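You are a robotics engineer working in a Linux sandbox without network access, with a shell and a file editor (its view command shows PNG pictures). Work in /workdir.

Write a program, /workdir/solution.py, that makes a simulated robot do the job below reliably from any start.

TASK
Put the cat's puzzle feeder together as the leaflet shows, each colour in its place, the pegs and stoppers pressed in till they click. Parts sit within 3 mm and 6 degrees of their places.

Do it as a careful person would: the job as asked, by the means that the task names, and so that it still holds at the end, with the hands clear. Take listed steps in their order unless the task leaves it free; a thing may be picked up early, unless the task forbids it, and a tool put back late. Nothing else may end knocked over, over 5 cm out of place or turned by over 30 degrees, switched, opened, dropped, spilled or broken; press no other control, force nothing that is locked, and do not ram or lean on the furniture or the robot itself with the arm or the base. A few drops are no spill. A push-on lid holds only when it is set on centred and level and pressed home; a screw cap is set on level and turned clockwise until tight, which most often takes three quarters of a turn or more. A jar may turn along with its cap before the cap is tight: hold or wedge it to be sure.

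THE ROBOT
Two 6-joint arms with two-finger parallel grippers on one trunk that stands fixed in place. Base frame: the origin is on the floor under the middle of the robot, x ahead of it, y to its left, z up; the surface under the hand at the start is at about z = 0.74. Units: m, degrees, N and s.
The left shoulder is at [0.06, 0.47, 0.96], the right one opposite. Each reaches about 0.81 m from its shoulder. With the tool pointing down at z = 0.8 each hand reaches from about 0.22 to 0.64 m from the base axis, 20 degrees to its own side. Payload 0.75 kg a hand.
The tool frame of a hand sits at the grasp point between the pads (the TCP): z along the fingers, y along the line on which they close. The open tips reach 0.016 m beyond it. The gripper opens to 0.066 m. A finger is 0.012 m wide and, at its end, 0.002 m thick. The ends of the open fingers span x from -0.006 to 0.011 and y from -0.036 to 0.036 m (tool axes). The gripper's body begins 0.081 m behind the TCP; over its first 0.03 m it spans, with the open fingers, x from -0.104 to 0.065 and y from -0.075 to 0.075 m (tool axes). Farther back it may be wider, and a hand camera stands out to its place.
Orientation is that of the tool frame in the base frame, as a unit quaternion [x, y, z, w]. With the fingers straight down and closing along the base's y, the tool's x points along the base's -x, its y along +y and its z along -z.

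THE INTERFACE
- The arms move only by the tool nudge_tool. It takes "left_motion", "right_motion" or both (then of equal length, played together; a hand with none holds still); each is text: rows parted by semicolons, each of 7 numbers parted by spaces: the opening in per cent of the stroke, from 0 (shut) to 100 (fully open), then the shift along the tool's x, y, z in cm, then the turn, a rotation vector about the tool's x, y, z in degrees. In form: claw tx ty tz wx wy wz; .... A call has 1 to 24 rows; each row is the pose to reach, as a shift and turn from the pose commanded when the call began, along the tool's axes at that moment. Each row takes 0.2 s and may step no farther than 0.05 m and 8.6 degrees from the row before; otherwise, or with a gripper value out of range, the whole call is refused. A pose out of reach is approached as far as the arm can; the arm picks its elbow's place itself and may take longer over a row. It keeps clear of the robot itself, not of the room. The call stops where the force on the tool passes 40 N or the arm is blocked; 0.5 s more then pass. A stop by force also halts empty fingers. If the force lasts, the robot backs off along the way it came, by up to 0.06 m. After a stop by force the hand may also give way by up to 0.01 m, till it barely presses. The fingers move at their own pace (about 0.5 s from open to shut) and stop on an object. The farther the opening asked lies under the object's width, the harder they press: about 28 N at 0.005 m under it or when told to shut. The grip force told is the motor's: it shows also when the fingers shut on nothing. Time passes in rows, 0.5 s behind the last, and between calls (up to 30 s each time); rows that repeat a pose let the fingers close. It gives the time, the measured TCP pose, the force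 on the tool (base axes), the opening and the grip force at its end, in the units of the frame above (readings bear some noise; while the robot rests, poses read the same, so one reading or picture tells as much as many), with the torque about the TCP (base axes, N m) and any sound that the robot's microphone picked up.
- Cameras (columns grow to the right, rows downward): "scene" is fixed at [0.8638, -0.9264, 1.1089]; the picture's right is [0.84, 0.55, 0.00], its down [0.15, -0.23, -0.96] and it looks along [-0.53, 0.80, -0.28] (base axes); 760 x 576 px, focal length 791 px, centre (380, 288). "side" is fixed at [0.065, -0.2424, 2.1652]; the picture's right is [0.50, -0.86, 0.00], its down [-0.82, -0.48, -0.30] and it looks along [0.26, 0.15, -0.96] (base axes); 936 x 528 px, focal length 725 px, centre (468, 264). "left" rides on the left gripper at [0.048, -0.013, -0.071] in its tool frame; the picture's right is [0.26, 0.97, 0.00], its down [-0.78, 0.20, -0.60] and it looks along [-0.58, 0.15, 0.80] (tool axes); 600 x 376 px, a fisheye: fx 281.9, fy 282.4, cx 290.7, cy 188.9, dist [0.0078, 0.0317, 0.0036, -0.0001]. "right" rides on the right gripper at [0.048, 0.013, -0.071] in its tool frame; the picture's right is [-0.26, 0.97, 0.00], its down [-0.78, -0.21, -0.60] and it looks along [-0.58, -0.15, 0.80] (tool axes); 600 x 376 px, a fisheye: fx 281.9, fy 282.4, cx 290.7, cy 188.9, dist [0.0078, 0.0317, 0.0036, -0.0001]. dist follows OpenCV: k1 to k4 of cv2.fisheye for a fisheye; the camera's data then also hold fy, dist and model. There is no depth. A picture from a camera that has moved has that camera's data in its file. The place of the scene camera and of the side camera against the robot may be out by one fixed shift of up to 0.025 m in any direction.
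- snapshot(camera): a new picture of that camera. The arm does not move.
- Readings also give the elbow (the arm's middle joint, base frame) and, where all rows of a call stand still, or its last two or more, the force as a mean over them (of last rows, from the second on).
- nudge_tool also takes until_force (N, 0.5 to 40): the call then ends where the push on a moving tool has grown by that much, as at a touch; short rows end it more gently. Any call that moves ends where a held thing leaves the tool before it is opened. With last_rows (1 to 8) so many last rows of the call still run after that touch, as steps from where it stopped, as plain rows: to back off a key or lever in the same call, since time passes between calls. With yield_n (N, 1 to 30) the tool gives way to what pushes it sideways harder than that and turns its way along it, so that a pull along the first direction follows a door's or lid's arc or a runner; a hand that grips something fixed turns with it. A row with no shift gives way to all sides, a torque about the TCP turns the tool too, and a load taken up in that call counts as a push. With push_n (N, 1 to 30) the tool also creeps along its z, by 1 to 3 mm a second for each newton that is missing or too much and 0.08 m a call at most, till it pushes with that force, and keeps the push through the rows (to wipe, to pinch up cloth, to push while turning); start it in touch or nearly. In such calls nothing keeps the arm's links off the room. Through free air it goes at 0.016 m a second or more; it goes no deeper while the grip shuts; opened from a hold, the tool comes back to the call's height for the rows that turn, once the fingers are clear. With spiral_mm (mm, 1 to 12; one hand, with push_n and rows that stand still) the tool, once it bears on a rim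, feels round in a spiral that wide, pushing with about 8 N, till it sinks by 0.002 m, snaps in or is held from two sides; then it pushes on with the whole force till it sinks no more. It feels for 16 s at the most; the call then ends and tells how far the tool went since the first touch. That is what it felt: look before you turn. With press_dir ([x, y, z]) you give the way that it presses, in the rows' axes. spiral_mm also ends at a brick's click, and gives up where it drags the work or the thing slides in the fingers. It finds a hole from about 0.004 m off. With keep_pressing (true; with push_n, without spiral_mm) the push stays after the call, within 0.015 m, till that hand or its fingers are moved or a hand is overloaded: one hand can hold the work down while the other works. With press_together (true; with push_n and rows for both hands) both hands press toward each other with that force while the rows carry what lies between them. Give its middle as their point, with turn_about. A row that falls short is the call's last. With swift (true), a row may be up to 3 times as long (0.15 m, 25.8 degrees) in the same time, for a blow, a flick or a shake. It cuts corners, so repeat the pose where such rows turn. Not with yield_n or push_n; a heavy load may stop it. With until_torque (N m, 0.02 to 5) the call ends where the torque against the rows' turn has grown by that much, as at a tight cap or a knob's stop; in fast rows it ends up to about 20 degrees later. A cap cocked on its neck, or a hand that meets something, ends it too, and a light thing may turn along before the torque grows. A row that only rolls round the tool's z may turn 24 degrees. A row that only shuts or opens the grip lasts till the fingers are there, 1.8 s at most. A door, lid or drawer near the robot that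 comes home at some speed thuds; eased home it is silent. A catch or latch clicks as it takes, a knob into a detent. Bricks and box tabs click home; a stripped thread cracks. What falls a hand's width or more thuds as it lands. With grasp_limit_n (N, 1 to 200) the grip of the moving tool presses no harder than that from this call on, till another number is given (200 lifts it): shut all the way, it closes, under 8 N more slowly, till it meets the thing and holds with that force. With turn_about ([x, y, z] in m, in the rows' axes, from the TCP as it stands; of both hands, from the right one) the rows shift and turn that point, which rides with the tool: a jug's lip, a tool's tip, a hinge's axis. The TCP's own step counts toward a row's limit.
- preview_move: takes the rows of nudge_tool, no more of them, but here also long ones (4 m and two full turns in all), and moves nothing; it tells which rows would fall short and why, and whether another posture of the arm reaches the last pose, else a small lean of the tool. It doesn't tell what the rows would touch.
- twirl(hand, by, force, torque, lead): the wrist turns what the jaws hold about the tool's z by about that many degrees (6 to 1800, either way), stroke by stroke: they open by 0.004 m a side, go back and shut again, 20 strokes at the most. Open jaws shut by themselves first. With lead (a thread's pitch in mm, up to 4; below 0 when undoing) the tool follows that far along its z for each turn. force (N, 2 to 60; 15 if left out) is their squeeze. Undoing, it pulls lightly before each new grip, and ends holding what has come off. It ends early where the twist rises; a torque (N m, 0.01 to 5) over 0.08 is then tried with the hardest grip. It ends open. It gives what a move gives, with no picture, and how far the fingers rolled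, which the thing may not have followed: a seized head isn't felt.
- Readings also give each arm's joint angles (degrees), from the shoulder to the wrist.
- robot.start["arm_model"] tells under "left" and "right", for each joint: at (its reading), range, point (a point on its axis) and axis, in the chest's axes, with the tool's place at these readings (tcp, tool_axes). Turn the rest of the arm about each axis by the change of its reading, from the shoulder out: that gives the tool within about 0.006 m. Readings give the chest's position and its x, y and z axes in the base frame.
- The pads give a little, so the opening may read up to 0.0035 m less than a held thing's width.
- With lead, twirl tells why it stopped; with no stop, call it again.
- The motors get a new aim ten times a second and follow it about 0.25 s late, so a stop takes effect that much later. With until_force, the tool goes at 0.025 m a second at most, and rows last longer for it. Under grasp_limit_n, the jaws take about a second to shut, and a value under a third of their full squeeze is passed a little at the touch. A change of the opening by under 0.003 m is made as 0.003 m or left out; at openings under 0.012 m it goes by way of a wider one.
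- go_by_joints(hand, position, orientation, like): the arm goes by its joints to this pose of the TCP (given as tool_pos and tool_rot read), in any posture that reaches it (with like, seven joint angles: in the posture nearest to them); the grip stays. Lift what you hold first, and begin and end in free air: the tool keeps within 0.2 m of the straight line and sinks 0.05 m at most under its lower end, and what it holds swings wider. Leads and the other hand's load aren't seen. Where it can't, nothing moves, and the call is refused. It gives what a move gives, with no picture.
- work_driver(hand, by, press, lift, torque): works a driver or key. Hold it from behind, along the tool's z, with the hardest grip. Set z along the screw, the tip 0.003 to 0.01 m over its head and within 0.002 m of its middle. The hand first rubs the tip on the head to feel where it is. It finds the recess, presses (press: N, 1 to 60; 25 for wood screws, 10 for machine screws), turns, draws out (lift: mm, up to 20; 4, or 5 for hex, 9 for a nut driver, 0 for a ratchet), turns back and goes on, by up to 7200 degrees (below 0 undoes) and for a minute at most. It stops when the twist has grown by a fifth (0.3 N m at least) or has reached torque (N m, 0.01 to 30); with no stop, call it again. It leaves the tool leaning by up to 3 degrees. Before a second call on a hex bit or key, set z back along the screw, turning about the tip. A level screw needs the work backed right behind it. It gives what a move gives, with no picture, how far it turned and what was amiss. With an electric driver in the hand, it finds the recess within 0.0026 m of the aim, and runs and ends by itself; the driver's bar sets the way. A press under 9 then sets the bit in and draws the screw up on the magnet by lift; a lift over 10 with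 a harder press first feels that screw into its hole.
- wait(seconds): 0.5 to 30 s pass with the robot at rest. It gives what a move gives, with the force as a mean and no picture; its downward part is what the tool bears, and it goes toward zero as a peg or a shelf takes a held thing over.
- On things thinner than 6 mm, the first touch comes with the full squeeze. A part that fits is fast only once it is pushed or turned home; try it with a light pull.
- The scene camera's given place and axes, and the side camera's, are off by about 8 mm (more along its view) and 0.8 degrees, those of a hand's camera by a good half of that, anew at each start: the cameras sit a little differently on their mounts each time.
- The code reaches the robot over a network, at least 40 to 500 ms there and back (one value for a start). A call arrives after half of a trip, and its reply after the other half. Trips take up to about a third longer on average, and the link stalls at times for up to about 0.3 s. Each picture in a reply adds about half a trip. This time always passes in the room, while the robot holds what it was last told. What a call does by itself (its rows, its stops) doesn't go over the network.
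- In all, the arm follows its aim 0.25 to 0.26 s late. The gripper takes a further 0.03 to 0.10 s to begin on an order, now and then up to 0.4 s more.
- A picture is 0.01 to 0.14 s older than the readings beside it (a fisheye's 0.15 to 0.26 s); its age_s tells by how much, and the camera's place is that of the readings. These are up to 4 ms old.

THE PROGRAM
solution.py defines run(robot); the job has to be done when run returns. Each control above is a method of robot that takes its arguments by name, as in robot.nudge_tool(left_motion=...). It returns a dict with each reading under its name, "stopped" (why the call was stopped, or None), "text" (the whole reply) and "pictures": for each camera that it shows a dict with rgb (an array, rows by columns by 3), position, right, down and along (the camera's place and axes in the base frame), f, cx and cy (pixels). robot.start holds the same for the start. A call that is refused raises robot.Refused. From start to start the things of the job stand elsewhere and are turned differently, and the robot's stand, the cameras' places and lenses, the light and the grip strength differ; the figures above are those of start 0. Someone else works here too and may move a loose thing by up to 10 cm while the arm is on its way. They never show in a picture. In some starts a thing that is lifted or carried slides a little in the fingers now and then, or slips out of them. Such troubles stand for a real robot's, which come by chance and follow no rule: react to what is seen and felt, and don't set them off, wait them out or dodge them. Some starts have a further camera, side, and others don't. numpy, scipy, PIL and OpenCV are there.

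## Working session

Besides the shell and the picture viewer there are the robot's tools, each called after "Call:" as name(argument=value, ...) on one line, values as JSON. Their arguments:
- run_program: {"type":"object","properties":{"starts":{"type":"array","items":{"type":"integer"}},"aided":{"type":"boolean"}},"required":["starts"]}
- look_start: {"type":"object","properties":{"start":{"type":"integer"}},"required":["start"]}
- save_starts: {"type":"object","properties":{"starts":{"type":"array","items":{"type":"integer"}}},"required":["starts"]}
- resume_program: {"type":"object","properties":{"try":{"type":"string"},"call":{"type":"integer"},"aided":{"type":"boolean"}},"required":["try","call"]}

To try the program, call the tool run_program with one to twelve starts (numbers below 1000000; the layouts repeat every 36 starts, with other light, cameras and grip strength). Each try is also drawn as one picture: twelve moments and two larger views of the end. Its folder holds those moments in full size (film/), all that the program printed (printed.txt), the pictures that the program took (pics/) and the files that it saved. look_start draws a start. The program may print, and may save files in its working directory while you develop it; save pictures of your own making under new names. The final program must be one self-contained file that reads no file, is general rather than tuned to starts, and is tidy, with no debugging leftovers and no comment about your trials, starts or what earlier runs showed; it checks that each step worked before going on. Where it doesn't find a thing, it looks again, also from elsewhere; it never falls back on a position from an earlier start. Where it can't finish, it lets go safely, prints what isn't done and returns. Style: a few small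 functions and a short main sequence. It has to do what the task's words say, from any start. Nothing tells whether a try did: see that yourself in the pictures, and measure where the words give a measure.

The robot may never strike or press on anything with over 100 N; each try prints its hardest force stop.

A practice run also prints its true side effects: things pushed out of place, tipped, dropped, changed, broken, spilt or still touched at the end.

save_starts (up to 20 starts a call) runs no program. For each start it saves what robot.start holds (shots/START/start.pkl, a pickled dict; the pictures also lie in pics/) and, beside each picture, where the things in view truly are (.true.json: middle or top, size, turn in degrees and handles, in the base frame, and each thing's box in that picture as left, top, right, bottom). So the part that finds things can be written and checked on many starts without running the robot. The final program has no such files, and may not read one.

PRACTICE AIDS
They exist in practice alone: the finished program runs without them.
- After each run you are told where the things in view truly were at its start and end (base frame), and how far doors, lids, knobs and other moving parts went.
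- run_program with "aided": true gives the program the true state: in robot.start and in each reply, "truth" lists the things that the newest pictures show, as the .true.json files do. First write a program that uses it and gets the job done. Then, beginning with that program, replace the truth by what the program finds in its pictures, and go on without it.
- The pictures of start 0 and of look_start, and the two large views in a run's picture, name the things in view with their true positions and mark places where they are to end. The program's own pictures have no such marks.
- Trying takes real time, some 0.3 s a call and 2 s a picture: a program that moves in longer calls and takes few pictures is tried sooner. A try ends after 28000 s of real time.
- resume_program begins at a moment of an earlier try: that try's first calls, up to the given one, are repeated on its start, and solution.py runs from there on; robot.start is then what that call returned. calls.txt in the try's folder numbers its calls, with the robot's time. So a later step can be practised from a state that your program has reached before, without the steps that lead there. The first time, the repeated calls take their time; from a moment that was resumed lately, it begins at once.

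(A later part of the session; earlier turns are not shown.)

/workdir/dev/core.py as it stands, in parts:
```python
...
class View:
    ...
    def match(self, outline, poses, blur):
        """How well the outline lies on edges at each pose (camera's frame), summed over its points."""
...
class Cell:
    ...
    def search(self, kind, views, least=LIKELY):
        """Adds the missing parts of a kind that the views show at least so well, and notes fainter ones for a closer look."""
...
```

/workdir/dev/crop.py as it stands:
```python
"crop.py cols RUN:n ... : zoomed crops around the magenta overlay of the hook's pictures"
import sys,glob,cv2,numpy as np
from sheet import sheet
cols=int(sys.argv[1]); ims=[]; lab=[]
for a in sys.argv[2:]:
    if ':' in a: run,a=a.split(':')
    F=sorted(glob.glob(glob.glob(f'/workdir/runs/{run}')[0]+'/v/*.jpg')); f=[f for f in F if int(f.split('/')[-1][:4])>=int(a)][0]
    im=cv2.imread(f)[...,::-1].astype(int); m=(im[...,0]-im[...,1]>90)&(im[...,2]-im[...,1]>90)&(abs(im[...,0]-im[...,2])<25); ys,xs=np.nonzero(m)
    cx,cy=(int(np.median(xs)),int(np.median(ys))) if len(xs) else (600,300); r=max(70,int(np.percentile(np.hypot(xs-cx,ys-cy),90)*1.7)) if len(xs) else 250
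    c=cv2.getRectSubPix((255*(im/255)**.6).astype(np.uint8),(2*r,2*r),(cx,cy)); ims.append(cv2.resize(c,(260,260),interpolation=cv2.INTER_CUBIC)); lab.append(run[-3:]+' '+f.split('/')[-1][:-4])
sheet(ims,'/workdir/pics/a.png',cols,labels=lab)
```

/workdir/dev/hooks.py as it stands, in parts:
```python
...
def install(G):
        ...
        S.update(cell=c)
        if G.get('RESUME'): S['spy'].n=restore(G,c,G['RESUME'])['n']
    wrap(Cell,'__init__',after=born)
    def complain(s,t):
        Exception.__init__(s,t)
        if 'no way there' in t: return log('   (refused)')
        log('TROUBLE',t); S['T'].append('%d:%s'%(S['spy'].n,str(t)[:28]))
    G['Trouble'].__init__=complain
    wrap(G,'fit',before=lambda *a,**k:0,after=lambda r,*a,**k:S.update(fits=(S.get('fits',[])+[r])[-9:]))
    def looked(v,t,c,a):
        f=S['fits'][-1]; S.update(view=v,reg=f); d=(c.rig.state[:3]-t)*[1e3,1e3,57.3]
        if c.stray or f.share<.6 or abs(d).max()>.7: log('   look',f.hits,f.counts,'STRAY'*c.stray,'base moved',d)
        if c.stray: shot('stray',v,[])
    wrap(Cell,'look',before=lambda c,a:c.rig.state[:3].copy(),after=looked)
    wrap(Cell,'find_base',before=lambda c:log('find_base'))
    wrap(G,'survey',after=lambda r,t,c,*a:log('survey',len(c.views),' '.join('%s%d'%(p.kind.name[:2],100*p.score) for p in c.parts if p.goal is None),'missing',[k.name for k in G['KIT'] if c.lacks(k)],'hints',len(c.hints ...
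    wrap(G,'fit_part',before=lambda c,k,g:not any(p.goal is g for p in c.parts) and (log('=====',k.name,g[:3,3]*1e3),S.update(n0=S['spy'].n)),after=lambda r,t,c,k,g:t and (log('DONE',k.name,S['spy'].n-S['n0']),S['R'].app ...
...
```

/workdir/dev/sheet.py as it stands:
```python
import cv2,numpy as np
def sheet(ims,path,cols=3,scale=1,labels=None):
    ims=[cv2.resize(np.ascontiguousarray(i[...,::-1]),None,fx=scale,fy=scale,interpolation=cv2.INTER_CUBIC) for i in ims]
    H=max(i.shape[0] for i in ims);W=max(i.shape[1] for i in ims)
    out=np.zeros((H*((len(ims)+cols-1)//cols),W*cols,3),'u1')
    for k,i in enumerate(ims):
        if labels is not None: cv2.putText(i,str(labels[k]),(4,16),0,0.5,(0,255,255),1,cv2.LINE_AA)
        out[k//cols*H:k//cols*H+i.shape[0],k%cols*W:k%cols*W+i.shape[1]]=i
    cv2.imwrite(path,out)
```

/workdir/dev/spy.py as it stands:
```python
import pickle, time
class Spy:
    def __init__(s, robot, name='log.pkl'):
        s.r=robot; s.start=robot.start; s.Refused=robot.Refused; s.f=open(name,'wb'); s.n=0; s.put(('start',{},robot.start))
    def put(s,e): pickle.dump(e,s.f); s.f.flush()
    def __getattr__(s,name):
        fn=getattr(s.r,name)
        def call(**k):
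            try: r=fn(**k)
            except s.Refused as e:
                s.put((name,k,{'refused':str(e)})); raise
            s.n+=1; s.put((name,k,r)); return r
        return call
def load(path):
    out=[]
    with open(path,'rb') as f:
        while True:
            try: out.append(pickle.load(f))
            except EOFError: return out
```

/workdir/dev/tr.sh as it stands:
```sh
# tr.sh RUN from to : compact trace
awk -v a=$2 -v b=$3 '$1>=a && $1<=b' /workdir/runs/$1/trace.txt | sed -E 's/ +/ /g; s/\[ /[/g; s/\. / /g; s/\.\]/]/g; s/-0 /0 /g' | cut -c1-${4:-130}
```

```bash
cd /workdir/dev; ls ../runs/020_start306 ../runs/020_start306/film; for d in ../runs/020_*; do echo -n "${d##*start}: snaps $(grep -o 'snap' $d/trace.txt | wc -l) pops $(grep -c 'pop' $d/trace.txt); "; done; echo; grep -H -E "TROUBLE|HOOK|ROUTE gap -|seek|push_home|STRAY|heard: [^s]" ../runs/020_*/trace.txt | sed 's/.*start//; s/.trace.txt//' | cut -c1-130
```

```text
../runs/020_start306:
calls.txt
film
film.png
log.pkl
pics
printed.txt
solution.py
trace.txt
v

../runs/020_start306/film:
00_0s.png
01_41s.png
02_116s.png
03_165s.png
04_230s.png
05_390s.png
06_569s.png
07_864s.png
08_1009s.png
09_1194s.png
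10_1471s.png
11_1661s.png
306: snaps 8 pops 0; 307: snaps 8 pops 0; 309: snaps 8 pops 0; 311: snaps 8 pops 0; 313: snaps 8 pops 0; 314: snaps 8 pops 0; 315: snaps 8 pops 0; 317: snaps 8 pops 0; 319: snaps 8 pops 0; 338: snaps 8 pops 0; 
306:  48 TROUBLE the stopper isn't where it was
306: 192 HOOK py", line 79, in grip
306: 203    seek
306: 220    seek
306: 237    seek
306: 240 TROUBLE the stopper won't go in
306: 282 HOOK py", line 79, in grip
306: 289 HOOK py", line 79, in grip
306: 293    seek
306: 299 HOOK py", line 79, in grip
306: 306 HOOK py", line 79, in grip
306: 310    seek
306: 316 HOOK py", line 79, in grip
306: 323 HOOK py", line 79, in grip
306: 327    seek
306: 330 TROUBLE the stopper won't go in
306: 332 HOOK py", line 79, in grip
306: 386 TROUBLE stopped in row 1 (left hand): the force on the tool passed its limit at 40 N (the readings are from after the sto
306: 394 TROUBLE the stopper lies otherwise
306: 673    seek
306: 690    seek
306: 696 HOOK py", line 79, in grip
306: 707    seek
306: 710 TROUBLE the short peg won't go in
306: 765 TROUBLE the fingers missed the short peg
307: 169 HOOK py", line 79, in grip
307: 176 HOOK py", line 79, in grip
307: 180    seek
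307: 186 HOOK py", line 79, in grip
307: 197    seek
307: 214    seek
307: 217 TROUBLE the stopper won't go in
307: 266 TROUBLE the stopper lies otherwise
309: 126 TROUBLE the drum isn't where it was
309: 391   push_home
311:  44 TROUBLE the post isn't where it was
311: 691 TROUBLE the yellow cover isn't where it was
313: 189 TROUBLE the stopper lies otherwise
313: 241 TROUBLE the stopper lies otherwise
313: 412 TROUBLE the short peg isn't where it was
314:  48 TROUBLE the stopper isn't where it was
314: 283 TROUBLE the stopper lies otherwise
314: 285 TROUBLE the stopper lies otherwise
314: 391    look [99. 33.] [118.  87.] STRAY base moved [0. 0. 0.]
314: 391 TROUBLE the base or the mat has moved
315:  76 HOOK py", line 79, in grip
315:  83 HOOK py", line 79, in grip
315: 193 TROUBLE the arm fell short
315: 202 TROUBLE the stopper isn't where it was
315: 268 TROUBLE the stopper isn't where it was
317: 417 TROUBLE the short peg isn't where it was
319:  67 TROUBLE the well isn't where it was
319:  75 TROUBLE the stopper isn't where it was
319:  83 TROUBLE the well isn't where it was
319:  91 TROUBLE the well isn't where it was
319:  99 TROUBLE the well isn't where it was
319: 389 TROUBLE the stopper lies otherwise
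319: 461 TROUBLE the tall peg isn't where it was
338: 164 HOOK py", line 79, in grip
```

```bash
cd /workdir/dev; sed -i "s/(S.get('fits',\[\])+\[r\])\[-9:\]/(S.get('fits',[])+[r])[-14:]/" hooks.py; sh tr.sh 020_start306 165 400 140 | grep -v -E "^( *File|Index|  )" | awk '!/ at /|| (n++<14)'
```

```text
 165 recheck 0.82 [0.4 1.3]
 170 closed w12.9 miss [0.6 1.2 -0.9 0 0.4 -0.2]
 172 grip 14/33 w12.9 [-0.2 0 0 0 0.6 0 ] slid 0.14 reg 101/127
 172 place GOAL [-14.8 59.2 93 ] cost 1.3 rest 0.0 lean -40 q [56 43 71 -51 47 -100]
 175 grip 12/33 w12.9 [-0.2 0 -0.1 0 0.1 0 ] slid 0.08 reg 310/318
 177 at [1 -1.1 9.1] [-0.3 -0.3 0.1] F [0 -1 4]
 178 grip 14/33 w12.9 [0.1 0 0 0 0 0 ] slid 0.09 reg 326/331
 180 at [-0.3 -1 2.6] [-0.3 0.1 0.2] F [0 -1 3]
 182 at [1.4 1.3 -1.1] [0.5 -0.2 -0.1] F [0 -1 6]
 184 at [0.1 -0.9 7.1] [-0.4 0.2 -0.1] F [1 -2 -4]
 185 grip 14/33 w12.9 [-0.3 0 -0.1 0 1.3 0 ] slid 0.10 reg 333/336
 187 at [0.5 -0.7 2.8] [0 0 0.1] F [-8 11 2]
 189 at [1 0.9 -1.3] [0.5 -0.3 0 ] F [-5 6 5]
 191 at [-0.8 -1.4 6.9] [-0.2 0.3 0 ] F [0 -2 -6]
 192 HOOK py", line 79, in grip
 194 at [-0.6 0.2 4.1] [0 -0.2 0.3] F [-10 12 -0]
 196 at [1 0.5 -2.1] [0.3 -0.1 0 ] F [1 1 6]
 198 at [1.1 -0.7 9.4] [-0.1 -0.1 0.1] F [5 -9 -5]
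 199 grip 24/28 w12.9 [0 0 0 0 0 0] slid 0.00 reg 384/413
 201 at [-1.2 -0.6 3.9] [-0.2 0 0.1] F [3 -4 1]
 203 at [0 1.9 -1.8] [0.6 -0.2 0 ] F [3 -4 8]
 203 seek
 204 TEXT the left tool went since the first touch: [0.002, -0.0007, 0.0003]
 206 at [0.7 4.4 -1.1] [0.9 -0.6 -1 ] F [1 -1 -0]
 208 at [1.9 -0.2 11.6] [0.2 -0.3 -0.3] F [9 -11 -3]
 209 grip 23/28 w12.9 [0 0 0 0 0 -0] slid 0.00 reg 379/411
 216 grip 24/28 w12.9 [0 0 0 0 0 0] slid -0.02 reg 377/411
 220 seek
 221 TEXT the left tool went since the first touch: [-0.0015, 0.0012, -0.0003]
 226 grip 23/28 w12.9 [0 0 0 0 0 -0] slid 0.00 reg 368/405
 233 grip 23/28 w12.9 [0 0 0 0 0 0] slid 0.00 reg 376/410
 237 seek
 238 TEXT the left tool went since the first touch: [-0.0017, 0.0016, -0.0002]
 240 TROUBLE the stopper won't go in
 240 recover
 242 grip 23/28 w12.9 [0 0 0 0 0 -0] slid 0.00 reg 386/411
 242 place last [-500.7 -70 0.6] cost 0.2 rest 200.0 lean 15 q [-19 22 123 14 40 -127]
 244 grip 16/28 w12.9 [0.1 0 0 0 0 0 ] slid -0.09 reg 47/55
 250 let_go w12.9
 253 recheck 0.75 [8.1 48.4]
 253 plan stopper [-508.1 -70 -1.3] up [0 1 0] left w14 o30 lean 50 c0.0 doubt 0.4 (False,)
 255 recheck 0.75 [1.5 3.4]
 260 closed w12.9 miss [1.1 0.2 -0.4 0.2 0.3 0 ]
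 262 grip 12/33 w12.9 [0.2 0 0.1 0 0.1 0 ] slid -0.04 reg 80/111
 262 place GOAL [-14.6 59.3 93 ] cost 1.5 rest 0.0 lean -40 q [56 44 71 -52 47 -99]
 265 grip 1/34 w12.9 [-0.4 0 -0.2 0 -0.1 0 ] slid 0.22 reg 308/315
 268 grip 2/34 w12.9 [0 0 0 0 0 -0] slid 0.24 reg 315/319
 275 grip 4/34 w12.9 [0 0 0 0 0 0] slid 0.14 reg 318/323
 282 HOOK py", line 79, in grip
 289 HOOK py", line 79, in grip
 293 seek
 294 TEXT the left tool went since the first touch: [0.0007, -0.0011, -0.0003]
 299 HOOK py", line 79, in grip
 306 HOOK py", line 79, in grip
 310 seek
 311 TEXT the left tool went since the first touch: [-0.0003, 0.0009, -0.0002]
 316 HOOK py", line 79, in grip
 323 HOOK py", line 79, in grip
 327 seek
 328 TEXT the left tool went since the first touch: [-0.0046, 0.0004, -0.0003]
 330 TROUBLE the stopper won't go in
 330 recover
 332 HOOK py", line 79, in grip
 332 place spot [20 39 32.7] cost 1.0 rest 4.7 lean 50 q [63 53 72 -72 46 104]
 335 grip 9/34 w12.9 [-1 0 -0.4 0 1.5 0 ] slid 0.29 reg 203/219
 341 let_go w12.9
 344 recheck 0.55 [1.1 10 ]
 344 plan stopper [19 40.5 32.7] up [0 1 0] left w14 o30 lean 45 c0.0 doubt 0.8 (False,)
 346 recheck 0.56 [3.1 9.2]
 351 closed w12.9 miss [-1.7 -0.6 -0.1 0.2 -0.4 0.3]
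 353 grip 8/41 w12.9 [-1.6 0 -0.4 0 0.6 0 ] slid 0.39 reg 179/194
 353 place GOAL [-14.3 59.8 93 ] cost 2.1 rest 0.0 lean -44 q [57 43 74 -60 46 -92]
 356 grip 25/38 w12.9 [0 0 0 0 0 -0] slid 0.00 reg 270/271
 359 grip 20/38 w12.9 [0 0 0 0 0 -0] slid 0.00 reg 301/310
 372 TEXT heard: snap
 375 let_go w12.9
 377 DONE stopper 214
 377 ===== stopper [-135 60 93]
 377 plan stopper [-262.1 24.4 7.3] up [1 0 0] left w21 o37 lean 28 c0.0 doubt 0.0 (False,)
 379 recheck 0.63 [0.6 2.5]
 386 recover
 386 let_go w28.5
 388 plan stopper [-262.4 24.4 6.8] up [1 0 -0] left w21 o37 lean 30 c0.0 doubt 0.4 (False,)
 390 recheck 0.49 [8.1 6.7]
 394 recheck 0.56 [9.6 4.9]
 394 TROUBLE the stopper lies otherwise
 394 recover
 394 plan stopper [-253.3 27.7 6.8] up [1 0 -0] left w21 o37 lean 30 c0.0 doubt 0.8 (False,)
 396 recheck 0.59 [0.4 2 ]
```

View /workdir/runs/020_start306/film.png

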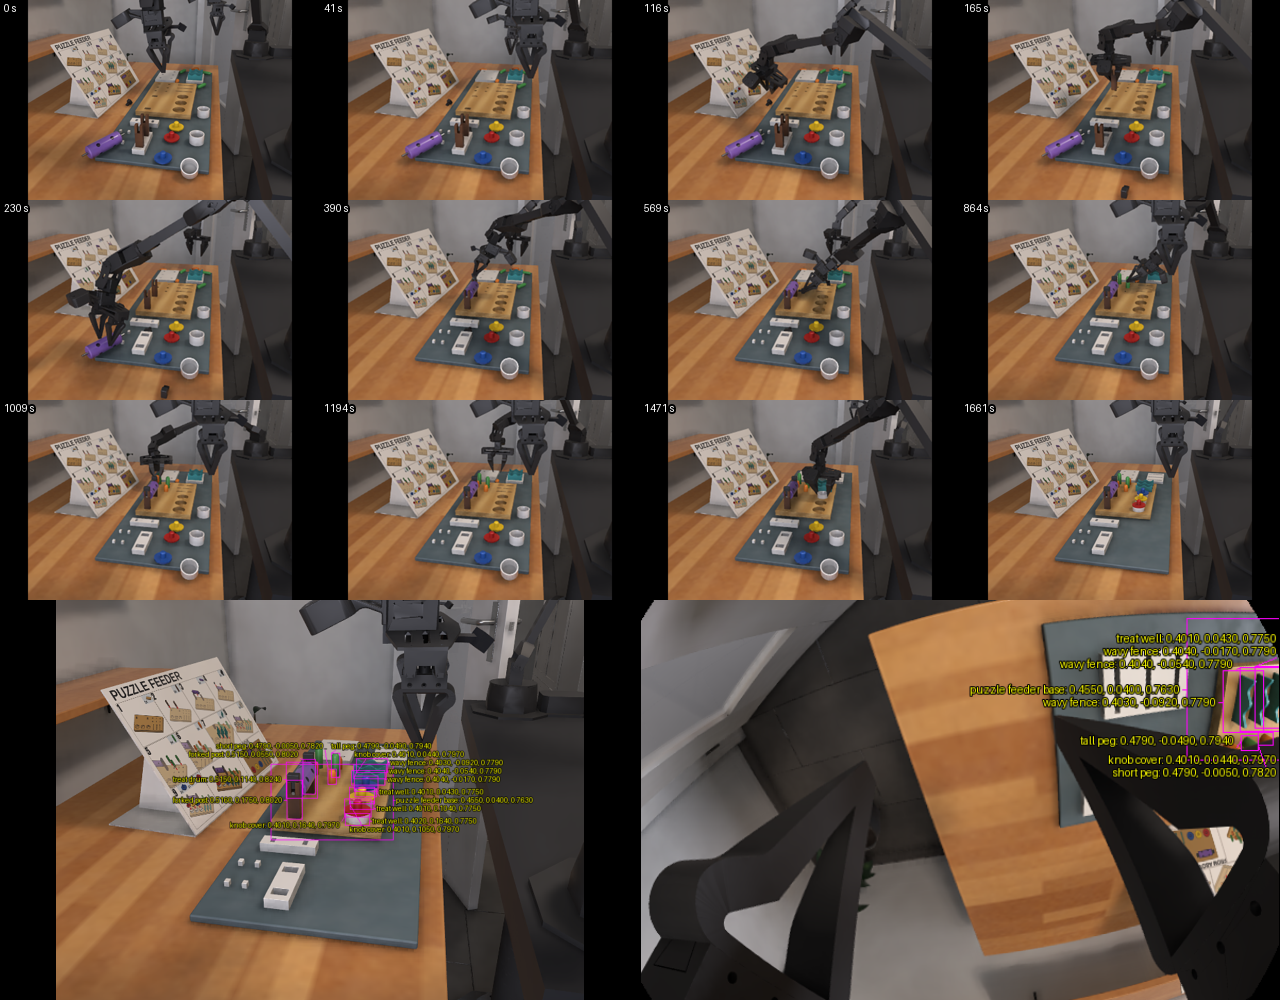

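```bash
cd /workdir/dev; python crop.py 6 020_start306:165 172 175 199 255 262 265 335 353 356 379 390 020_start307:140 148 151 183 200 219; sh tr.sh 020_start307 135 180 120 | grep -v -E "^( *File|Index|  )" ; python - <<'E'
from spy import load
import numpy as np
np.set_printoptions(precision=4,suppress=True)
L=load('/workdir/runs/020_start306/log.pkl')
for n in range(379,388):
    m,k,r=L[n]; print(n,m,np.array(r.get('left_tool_pos',0)),r.get('left_contact_force'),r.get('left_grip_width'),str(r.get('stopped'))[:60])
E
```

```text
 136 at [0.8 0.4 -22.3] [0 -0.2 -0.1] F [4 -3 6]
 138 at [0 0.1 -22 ] [0 0.1 -0.1] F [-6 5 -0]
 138 let_go w36.3
 141 recheck 0.76 [1.3 1.1]
 141 DONE drum 27
 141 ===== stopper [-135 60 93]
 141 plan stopper [-440.9 -145.6 -2.3] up [0 0.9 0.5] left w14 o22 lean -30 c0.0 doubt 0.0 (False,)
 143 recheck 0.59 [0.9 1.6]
 148 closed w12.9 miss [-1.2 -0.8 -1.3 0.2 -0.3 0.1]
 150 grip 63/73 w12.9 [0.3 -0.1 0.2 0.1 0.1 -0.2] slid 0.00 reg 53/54
 150 place GOAL [-134.6 59.6 93 ] cost 1.4 rest 0.0 lean 30 q [46 43 66 -23 55 57]
 152 grip 67/74 w12.9 [0 0.1 0 -0.2 0.1 0.1] slid 0.01 reg 133/133
 154 at [0.5 -0.6 8.5] [-0.2 0 0.1] F [0 0 3]
 155 grip 47/74 w12.9 [-0.1 0 0 0 -0.1 0 ] slid 0.04 reg 145/145
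 157 at [0 -0.9 2.9] [0 0.1 0 ] F [2 -2 4]
 159 at [1.8 1.9 0.7] [0.6 -0.3 -0.1] F [1 -2 9]
 161 at [-1.1 -1.1 6 ] [-0.4 0.3 -0.1] F [1 -1 -6]
 162 grip 55/74 w12.9 [0.1 0 0 0 0.1 0 ] slid 0.02 reg 147/148
 164 at [0.4 -0.9 2.3] [-0.1 0 0.3] F [1 -1 4]
 166 at [2.1 1.8 0.6] [0.7 -0.3 -0.3] F [2 -4 9]
 168 at [-0.7 -0.3 7.4] [-0.1 0.1 0.3] F [1 -3 -5]
 169 HOOK py", line 79, in grip
 171 at [0.1 -1.1 2.5] [-0.1 0 0 ] F [1 -1 4]
 173 at [1.8 0.9 0.3] [0.6 -0.4 -0.5] F [0 0 8]
 175 at [-0.6 -0.7 7.5] [-0.4 0.2 0.3] F [0 0 -6]
 176 HOOK py", line 79, in grip
 178 at [1.1 0.5 3 ] [0 0 0.1] F [1 -1 3]
 180 at [2.9 2.5 0.6] [0.6 -0.3 -0.4] F [2 -4 9]
 180 seek
379 snapshot 0 None None None
380 go_by_joints [0.4732 0.3198 0.7768] [-0.1, 0.9, 5.5] 0.038 None
381 wait [0.4732 0.3195 0.7767] [-1.4, 1.5, 8.4] 0.038 None
382 go_by_joints [0.474  0.3195 0.7763] [-4.7, 8.8, 25.7] 0.0391 None
383 wait [0.474  0.3195 0.7762] [-3.4, 8.4, 26.1] 0.0391 None
384 nudge_tool [0.4703 0.3158 0.7707] [2.8, -1.6, -5.8] 0.0281 stopped in row 1 (left hand): the force on the tool passed i
385 go_by_joints [0.4702 0.3159 0.7709] [0.2, 0.8, -0.2] 0.0285 None
386 wait [0.4703 0.3158 0.771 ] [0.9, -0.5, -0.7] 0.0285 None
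387 nudge_tool [0.4709 0.3152 0.7713] [1.1, -0.5, -1.2] 0.0369 None
```

View /workdir/pics/a.png

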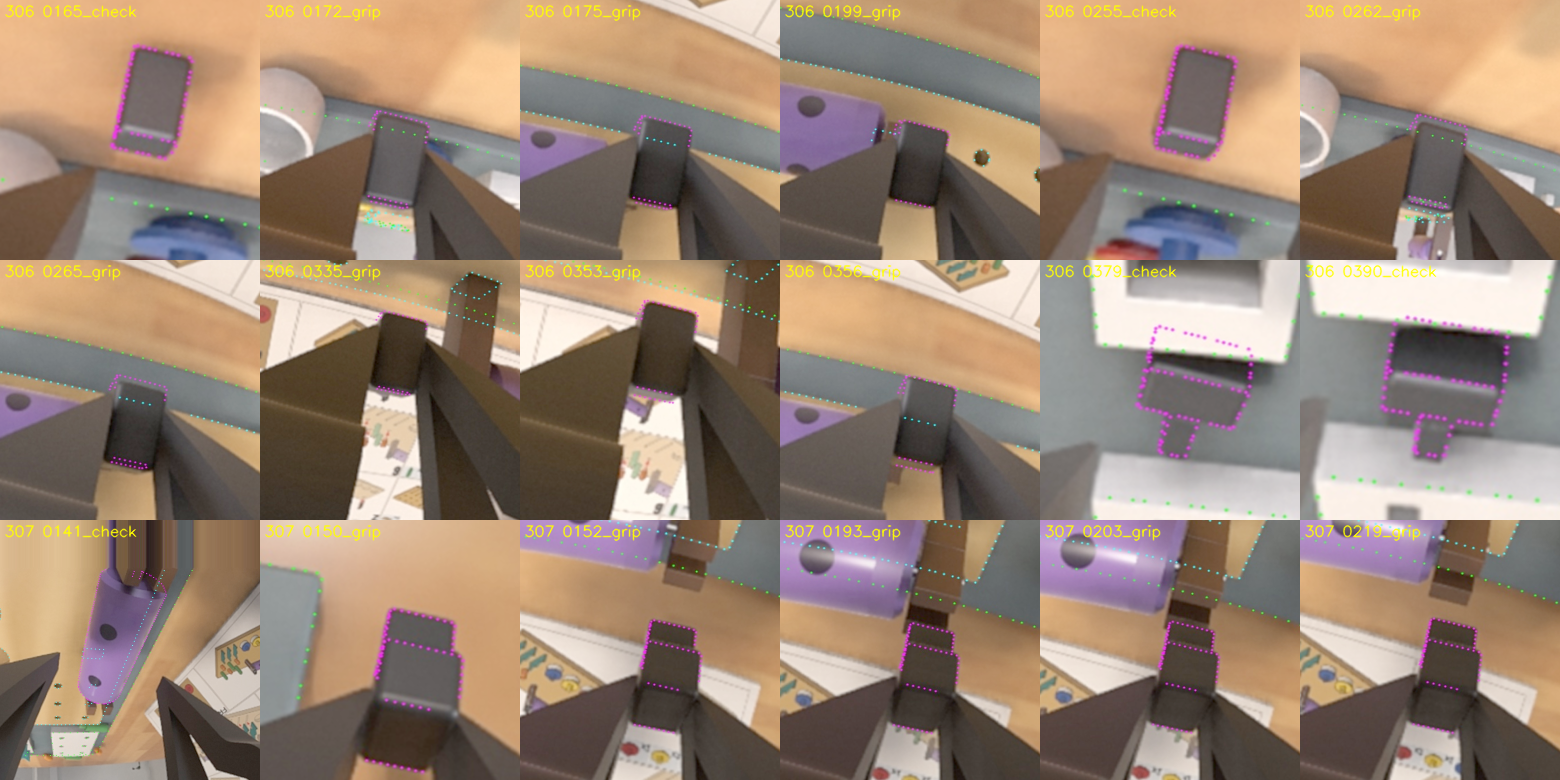

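```bash
cd /workdir/dev; cat > c5.py <<'E'
import glob,re,sys,collections,numpy as np
S=collections.defaultdict(list)
for f in sorted(sum((glob.glob(f'/workdir/runs/{a}/trace.txt') for a in sys.argv[2:]),[])):
    cur=None; kind=''
    for l in open(f):
        m=re.match(r' *\d+ plan (\D+) \[',l)
        if m: kind=m[1]; w=re.findall(r' w(\d+) ',l)[-1]
        m=re.search(r'(\d+) +place GOAL .* lean (-?\d+)',l)
        if m and re.match(sys.argv[1],kind): cur=dict(n=int(m[1]),lean=int(m[2]),g=0,ok=0,sh=[])
        if cur is None: continue
        if ' grip ' in l or 'HOOK' in l: cur['g']+=1
        if 'snap' in l: cur['ok']=1
        if 'let_go' in l or 'TROUBLE' in l:
            S[kind,w].append((cur['lean'],cur['g']-1,'TROUBLE' in l,cur['ok'],f.split('start')[1][:3]+':%d'%cur['n'])); cur=None
for k,v in sorted(S.items()):
    print(k,len(v),'first %.2f'%np.mean([a[1]==1 and not a[2] for a in v]),'fail',sum(a[2] for a in v),'|',' '.join('%s(%d)x%d%s'%(a[4],a[0],a[1],'F'*a[2]) for a in sorted(v) if a[1]>2 or a[2] or len(v)<16))
E
python c5.py '.*' '018*' '019*' '020*' | cut -c1-600; sh tr.sh 020_start307 217 262 120 | grep -v -E "^( *File|Index|  )"
```

```text
('blue cover', '15') 26 first 0.96 fail 0 | 
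('drum', '38') 59 first 0.97 fail 0 | 
('fence', '6') 86 first 0.86 fail 2 | 274:558(-25)x3 253:633(-20)x3 299:499(-10)x4 257:815(20)x-1F 287:917(25)x8F
('post', '14') 10 first 0.60 fail 0 | 267:114(-56)x1 280:653(-50)x1 338:144(-50)x4 282:62(-45)x1 254:103(-45)x2 314:177(-45)x2 274:128(-40)x1 280:702(-40)x1 307:97(-40)x1 272:141(-40)x3
('post', '22') 51 first 0.71 fail 1 | 276:469(-45)x4 313:49(-45)x4 315:57(-45)x4 302:129(-21)x8F 309:88(-10)x3
('red cover', '15') 27 first 0.96 fail 0 | 
('short peg', '18') 90 first 0.86 fail 3 | 306:642(-50)x8F 287:730(-49)x8F 257:623(-45)x-1F 287:354(-42)x8 287:597(-40)x8 287:473(50)x7 257:451(55)x4 257:525(55)x4 276:822(59)x7
('stopper', '14') 15 first 0.60 fail 3 | 292:232(-60)x1 307:276(-60)x1 276:599(-50)x1 338:239(-45)x4 306:353(-44)x1 319:244(-44)x1 319:399(-40)x1 253:212(-40)x4 306:172(-40)x8F 306:262(-40)x8F 267:196(-38)x4 300:154(-20)x1 276:645(-10)x1 294:282(-10)x1 307:150(30)x8F
('stopper', '21') 47 first 0.96 fail 0 | 
('tall peg', '18') 84 first 0.88 fail 1 | 282:243(60)x1F 317:247(60)x3
('well', '44') 110 first 0.93 fail 0 | 257:1766(-12)x4 257:1457(-11)x3 257:1566(-11)x4
('yellow cover', '15') 27 first 1.00 fail 0 | 
 217 at [0 -1.2 0.2] [1.1 -0.8 -0.3] F [7 -8 0]
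 217 TROUBLE the stopper won't go in
 217 recover
 219 grip 66/74 w12.9 [0.1 0 0 -0.1 0.1 0 ] slid -0.02 reg 140/140
 219 place last [-150 -120.3 14.4] cost 0.2 rest 200.0 lean 15 q [47 43 79 16 72 -140]
 222 grip 61/74 w12.9 [0 0 0 0 0 -0] slid 0.00 reg 226/231
 224 at [1.1 1.4 9.2] [0.4 -0.3 0.1] F [1 -2 3]
 226 at [0.6 0.6 0.3] [0.1 0 0.1] F [0 -1 5]
 228 at [0.7 1.6 0.4] [0.4 -0.2 0 ] F [4 -5 -1]
 228 let_go w12.9
 231 recheck 0.53 [3 71.2]
 231 plan stopper [-328.1 -59.1 8.2] up [1 0 -0] left w21 o37 lean 31 c0.0 doubt 0.4 (False,)
 234 recheck 0.57 [2 3.3]
 239 closed w21.0 miss [1.4 -0.4 0.2 0.1 0.4 0 ]
 241 grip 47/59 w21.0 [-0.4 0 -0.1 0 0 0.2] slid 0.04 reg 114/115
 241 place GOAL [-134.5 59.5 93 ] cost 2.1 rest 0.0 lean -60 q [22 47 77 79 59 64]
 243 grip 43/59 w21.0 [0 0 0 -0.1 0 0 ] slid 0.02 reg 375/394
 245 at [-0.9 0.8 7.7] [0.3 0.2 -0.2] F [-4 4 4]
 246 grip 44/59 w21.0 [0 0 0 0 0 -0] slid 0.05 reg 366/390
 248 at [-0.7 -0.1 1.3] [0.1 0.3 -0.1] F [-7 4 4]
 250 at [-0.9 -1.1 -9.5] [-0.1 0.5 -0.2] F [-3 1 2]
 252 at [-0.8 -0.7 -14.1] [0 0.4 -0.2] F [-4 0 12]
 254 at [-0.5 -0.2 -14.4] [0.5 0.3 -0.2] F [0 0 16]
 255 TEXT heard: snap
 256 at [-0.1 -0.9 -15.1] [0.3 0.3 -0.3] F [0 0 20]
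 258 at [0.2 -0.6 -15.2] [0.3 0.4 -0.2] F [5 -1 -2]
 258 let_go w21.0
 260 DONE stopper 119
 260 ===== stopper [-15 60 93]
 260 plan stopper [-148.9 -121 10.8] up [0.1 1 0.1] left w14 o30 lean 27 c0.0 doubt 0.0 (False,)
 262 recheck 0.39 [9.7 6.2]
```

```bash
cd /workdir/dev; sh tr.sh 020_start306 628 700 120 | grep -v -E "^( *File|Index|  )"; sh tr.sh 020_start306 710 800 130 | grep -v -E " at |^( *File|Index|  )";  python crop.py 6 020_start306:633 642 644 647 668 712
```

```text
 628 at [-0.1 1 0.4] [0.2 -0.1 0.1] F [0 1 6]
 630 at [-0.1 1.1 0.6] [0.2 -0.1 0.1] F [-3 0 -1]
 630 let_go w8.7
 633 recheck 0.78 [1.3 0.1]
 633 plan short peg [489.7 -88.8 -3 ] up [1 0 -0] right w18 o34 lean 40 c0.0 doubt 0.0 (False,)
 635 recheck 0.65 [0.3 0.2]
 640 closed w16.3 miss [0.7 -0.4 -0.6 0.3 0.1 0.2]
 642 grip 34/53 w16.3 [-0.4 0 -0.2 0 0 0 ] slid 0.07 reg 113/158
 642 place GOAL [89.5 69.8 22 ] cost 4.8 rest 0.0 lean -50 q [27 62 52 56 65 79]
 645 grip 43/53 w16.3 [0.2 0 0.1 0 -0.1 0 ] slid 0.01 reg 304/304
 647 at [-0.3 1.2 11.7] [0.3 0.1 -0.1] F [-14 -7 6]
 648 grip 48/53 w16.3 [0 0 0 0 0 0] slid -0.04 reg 305/305
 650 at [-2.4 2.5 12.5] [0.5 0.8 -0.2] F [-12 -6 10]
 652 at [-5.2 5.1 12.7] [1 1.4 0.1] F [-9 -6 14]
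 654 at [0 0.6 12.4] [0 0 -0] F [15 8 -2]
 655 grip 45/53 w16.3 [0 0 0 0 0 -0] slid 0.03 reg 306/307
 657 at [-1.9 1 11.9] [0.1 0.4 -0.1] F [-7 -2 11]
 659 at [-5 2.5 12.5] [0.3 1.7 -0.1] F [-8 -5 17]
 661 at [0 0.6 11.7] [0.3 -0.1 -0.1] F [13 6 -3]
 662 grip 45/53 w16.3 [0 0 0 0 0 -0] slid 0.03 reg 303/305
 664 at [-2.8 2 12.1] [0.3 0.8 0.3] F [-13 -5 10]
 666 at [-5 3.7 12.9] [0.6 1.7 0 ] F [-3 -2 17]
 668 at [-0.2 0.2 11.9] [0.1 0.1 -0.1] F [10 5 -1]
 669 grip 45/53 w16.3 [0 0 0 0 0 -0] slid 0.01 reg 303/306
 671 at [-4.5 2.6 12.1] [0.3 1 -0.2] F [-12 -7 11]
 673 at [-5.9 3.4 12.1] [0.5 1.5 -0.2] F [-3 -2 16]
 673 seek
 674 TEXT the right tool went since the first touch: [-0.0024, 0.0006, -0.0021]
 676 at [-5.2 0 10 ] [-0.5 0 1.2] F [-6 -2 3]
 678 at [-3 -1.3 10.2] [0.1 0.1 0.3] F [14 10 -3]
 679 grip 43/53 w16.3 [0 0 0 0 0 -0] slid 0.03 reg 310/311
 681 at [-4.8 0.2 10.3] [0.1 1 -0.4] F [6 5 9]
 683 at [-6.4 2.5 10.8] [0.6 1.3 -0.1] F [-10 -4 15]
 685 at [-1.9 -0.9 10.4] [0.1 0.2 0.1] F [15 10 -3]
 686 grip 45/53 w16.3 [0 0 0 0 0 -0] slid 0.01 reg 306/307
 688 at [-4.2 0.7 10.4] [0.2 0.7 -0.1] F [-11 -4 11]
 690 at [-6.2 2.2 10.8] [0.7 1.4 -0.1] F [-2 0 17]
 690 seek
 691 TEXT the right tool went since the first touch: [0.0004, 0.0009, -0.0012]
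 693 at [-6.1 1.8 9.8] [-0.2 0 -1.6] F [0 1 2]
 695 at [-2.3 -1.1 10.4] [-0.1 0.2 0.2] F [15 9 -3]
 696 HOOK py", line 79, in grip
 698 at [-4.5 0.7 10.6] [0.3 1 0.3] F [-10 -2 11]
 700 at [-6.9 3 10.9] [0.7 1.7 -0.2] F [4 5 17]
 710 TROUBLE the short peg won't go in
 710 recover
 712 grip 49/53 w16.3 [0.1 0 0.1 0.1 0.1 0.1] slid -0.02 reg 304/304
 712 place rack [355 32 14] cost 0.6 rest 4.5 lean -50 q [-2 40 101 62 60 47]
 714 grip 44/53 w16.3 [-0.2 0 -0.1 -0.1 0.1 -0.1] slid -0.02 reg 269/278
 717 grip 46/53 w16.3 [0 0 0 0 0 -0] slid 0.05 reg 258/262
 725 let_go w16.3
 728 recheck 0.56 [0.5 0 ]
 728 plan short peg [355.1 32.5 22.5] up [0 0 1] right w18 o34 lean 20 c0.0 doubt 0.4 (False,)
 731 recheck 0.63 [1.8 0.5]
 736 closed w16.3 miss [1.2 0.8 3.3 -0.1 0 -0.1]
 738 grip 64/80 w16.3 [0.2 -0.1 0.1 0.1 0.1 -0.1] slid -0.13 reg 347/359
 738 place GOAL [89.4 68.9 22 ] cost 2.0 rest 0.0 lean 20 q [37 60 43 19 65 -60]
 740 grip 56/81 w16.3 [0.1 0 0 -0.1 0.1 0 ] slid -0.03 reg 238/242
 743 grip 44/81 w16.3 [-0.4 0 -0.2 0 0 0 ] slid 0.02 reg 197/201
 750 TEXT heard: snap
 753 let_go w16.3
 755 DONE short peg 143
 755 ===== short peg [133 24 22]
 755 plan short peg [220.8 -0.9 9.5] up [1 0 -0] right w18 o34 lean 0 c0.0 doubt 0.0 (False,)
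 758 recheck 0.84 [1.5 0.7]
 763 let_go w0.0
 765 TROUBLE the fingers missed the short peg
 765 recover
 769 survey 2 fe82 fe78 fe76 re85 ye89 bl76 we79 we78 we77 sh84 missing [] hints 0
 769 plan short peg [220.3 -3 8.9] up [1 0 0] right w18 o34 lean 13 c0.0 doubt 0.4 (False,)
 771 recheck 0.84 [1.9 3.4]
 776 closed w15.6 miss [0.6 4.4 -7 -0.8 0.5 0.3]
 778 grip 41/70 w15.6 [-0.5 0 -0.4 0.1 -1.4 0.4] slid 0.19 reg 229/248
 778 place spot [481.5 0 -3 ] cost 0.2 rest 4.0 lean 13 q [-6 30 109 19 43 -109]
 781 grip 49/68 w15.6 [-0.2 0 0 0 0.2 0.1] slid -0.01 reg 103/133
 787 let_go w15.6
 790 recheck 0.70 [1.4 0 ]
 790 plan short peg [489.3 1.3 -3 ] up [1 0 -0] right w18 o34 lean 45 c0.0 doubt 0.4 (False,)
 792 look [86 30] [108 94] base moved [0 0 -0]
 792 recheck 0.65 [3.6 0.8]
 797 closed w16.3 miss [0.7 0.4 -0.3 0 0.2 0 ]
 799 grip 26/57 w16.3 [-0.3 0 -0.5 0.1 -1 0.1] slid 0.18 reg 133/154
 799 place GOAL [133.5 23.7 22 ] cost 0.8 rest 0.0 lean -46 q [28 43 89 67 44 70]
```

View /workdir/pics/a.png

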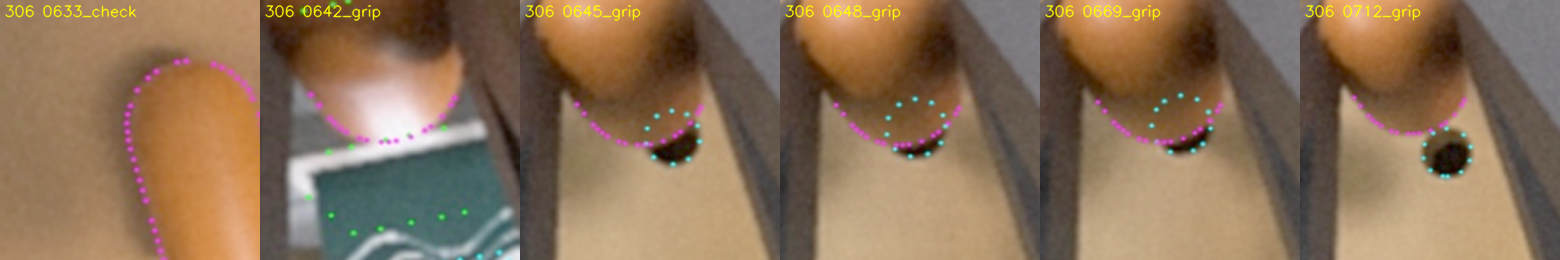

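```bash
cd /workdir; ls src dev | head -80; wc src/*
```

```text
dev:
D.pkl
D2.pkl
__pycache__
a1.py
a2.py
a3.py
a4.py
a5.py
a6.py
a7.py
a8.py
a9.py
all.txt
b1.py
b2.py
b3.py
ba.py
body.pkl
c1.py
c2.py
c3.py
c4.py
c5.py
cal.pkl
core.py
core014.py
core016.py
core018.py
crop.py
det.sh
dry.py
e.py
exp1.py
extra.py
fake.py
gs.py
hook.py
hooks.py
ins.py
keep
kin.py
mk.sh
o1.txt
o2.txt
pl.sh
probe10.py
probe11.py
probe6.py
probe7.py
probe8.py
probe9.py
rp.py
s1.py
s2.py
s3.py
s4.py
s5.py
s6.py
s7.py
s8.py
s9.py
sheet.py
show.py
spy.py
src014
src016
src018
src019
src020
sub.py
sumr.sh
t1.py
t2.py
t3.py
t4.py
t5.py
t6.py
t7.py
t8.py
  177   883  6593 src/p1_geometry.py
  103   859  6290 src/p2_models.py
  195  1410 11009 src/p3_vision.py
  235  1367 11487 src/p4_arm.py
  175  1265  9603 src/p5_plan.py
  270  1766 15075 src/p6_cell.py
  153  1034  8023 src/p7_route.py
  427  2303 19414 src/p8_work.py
 1735 10887 87494 total
```

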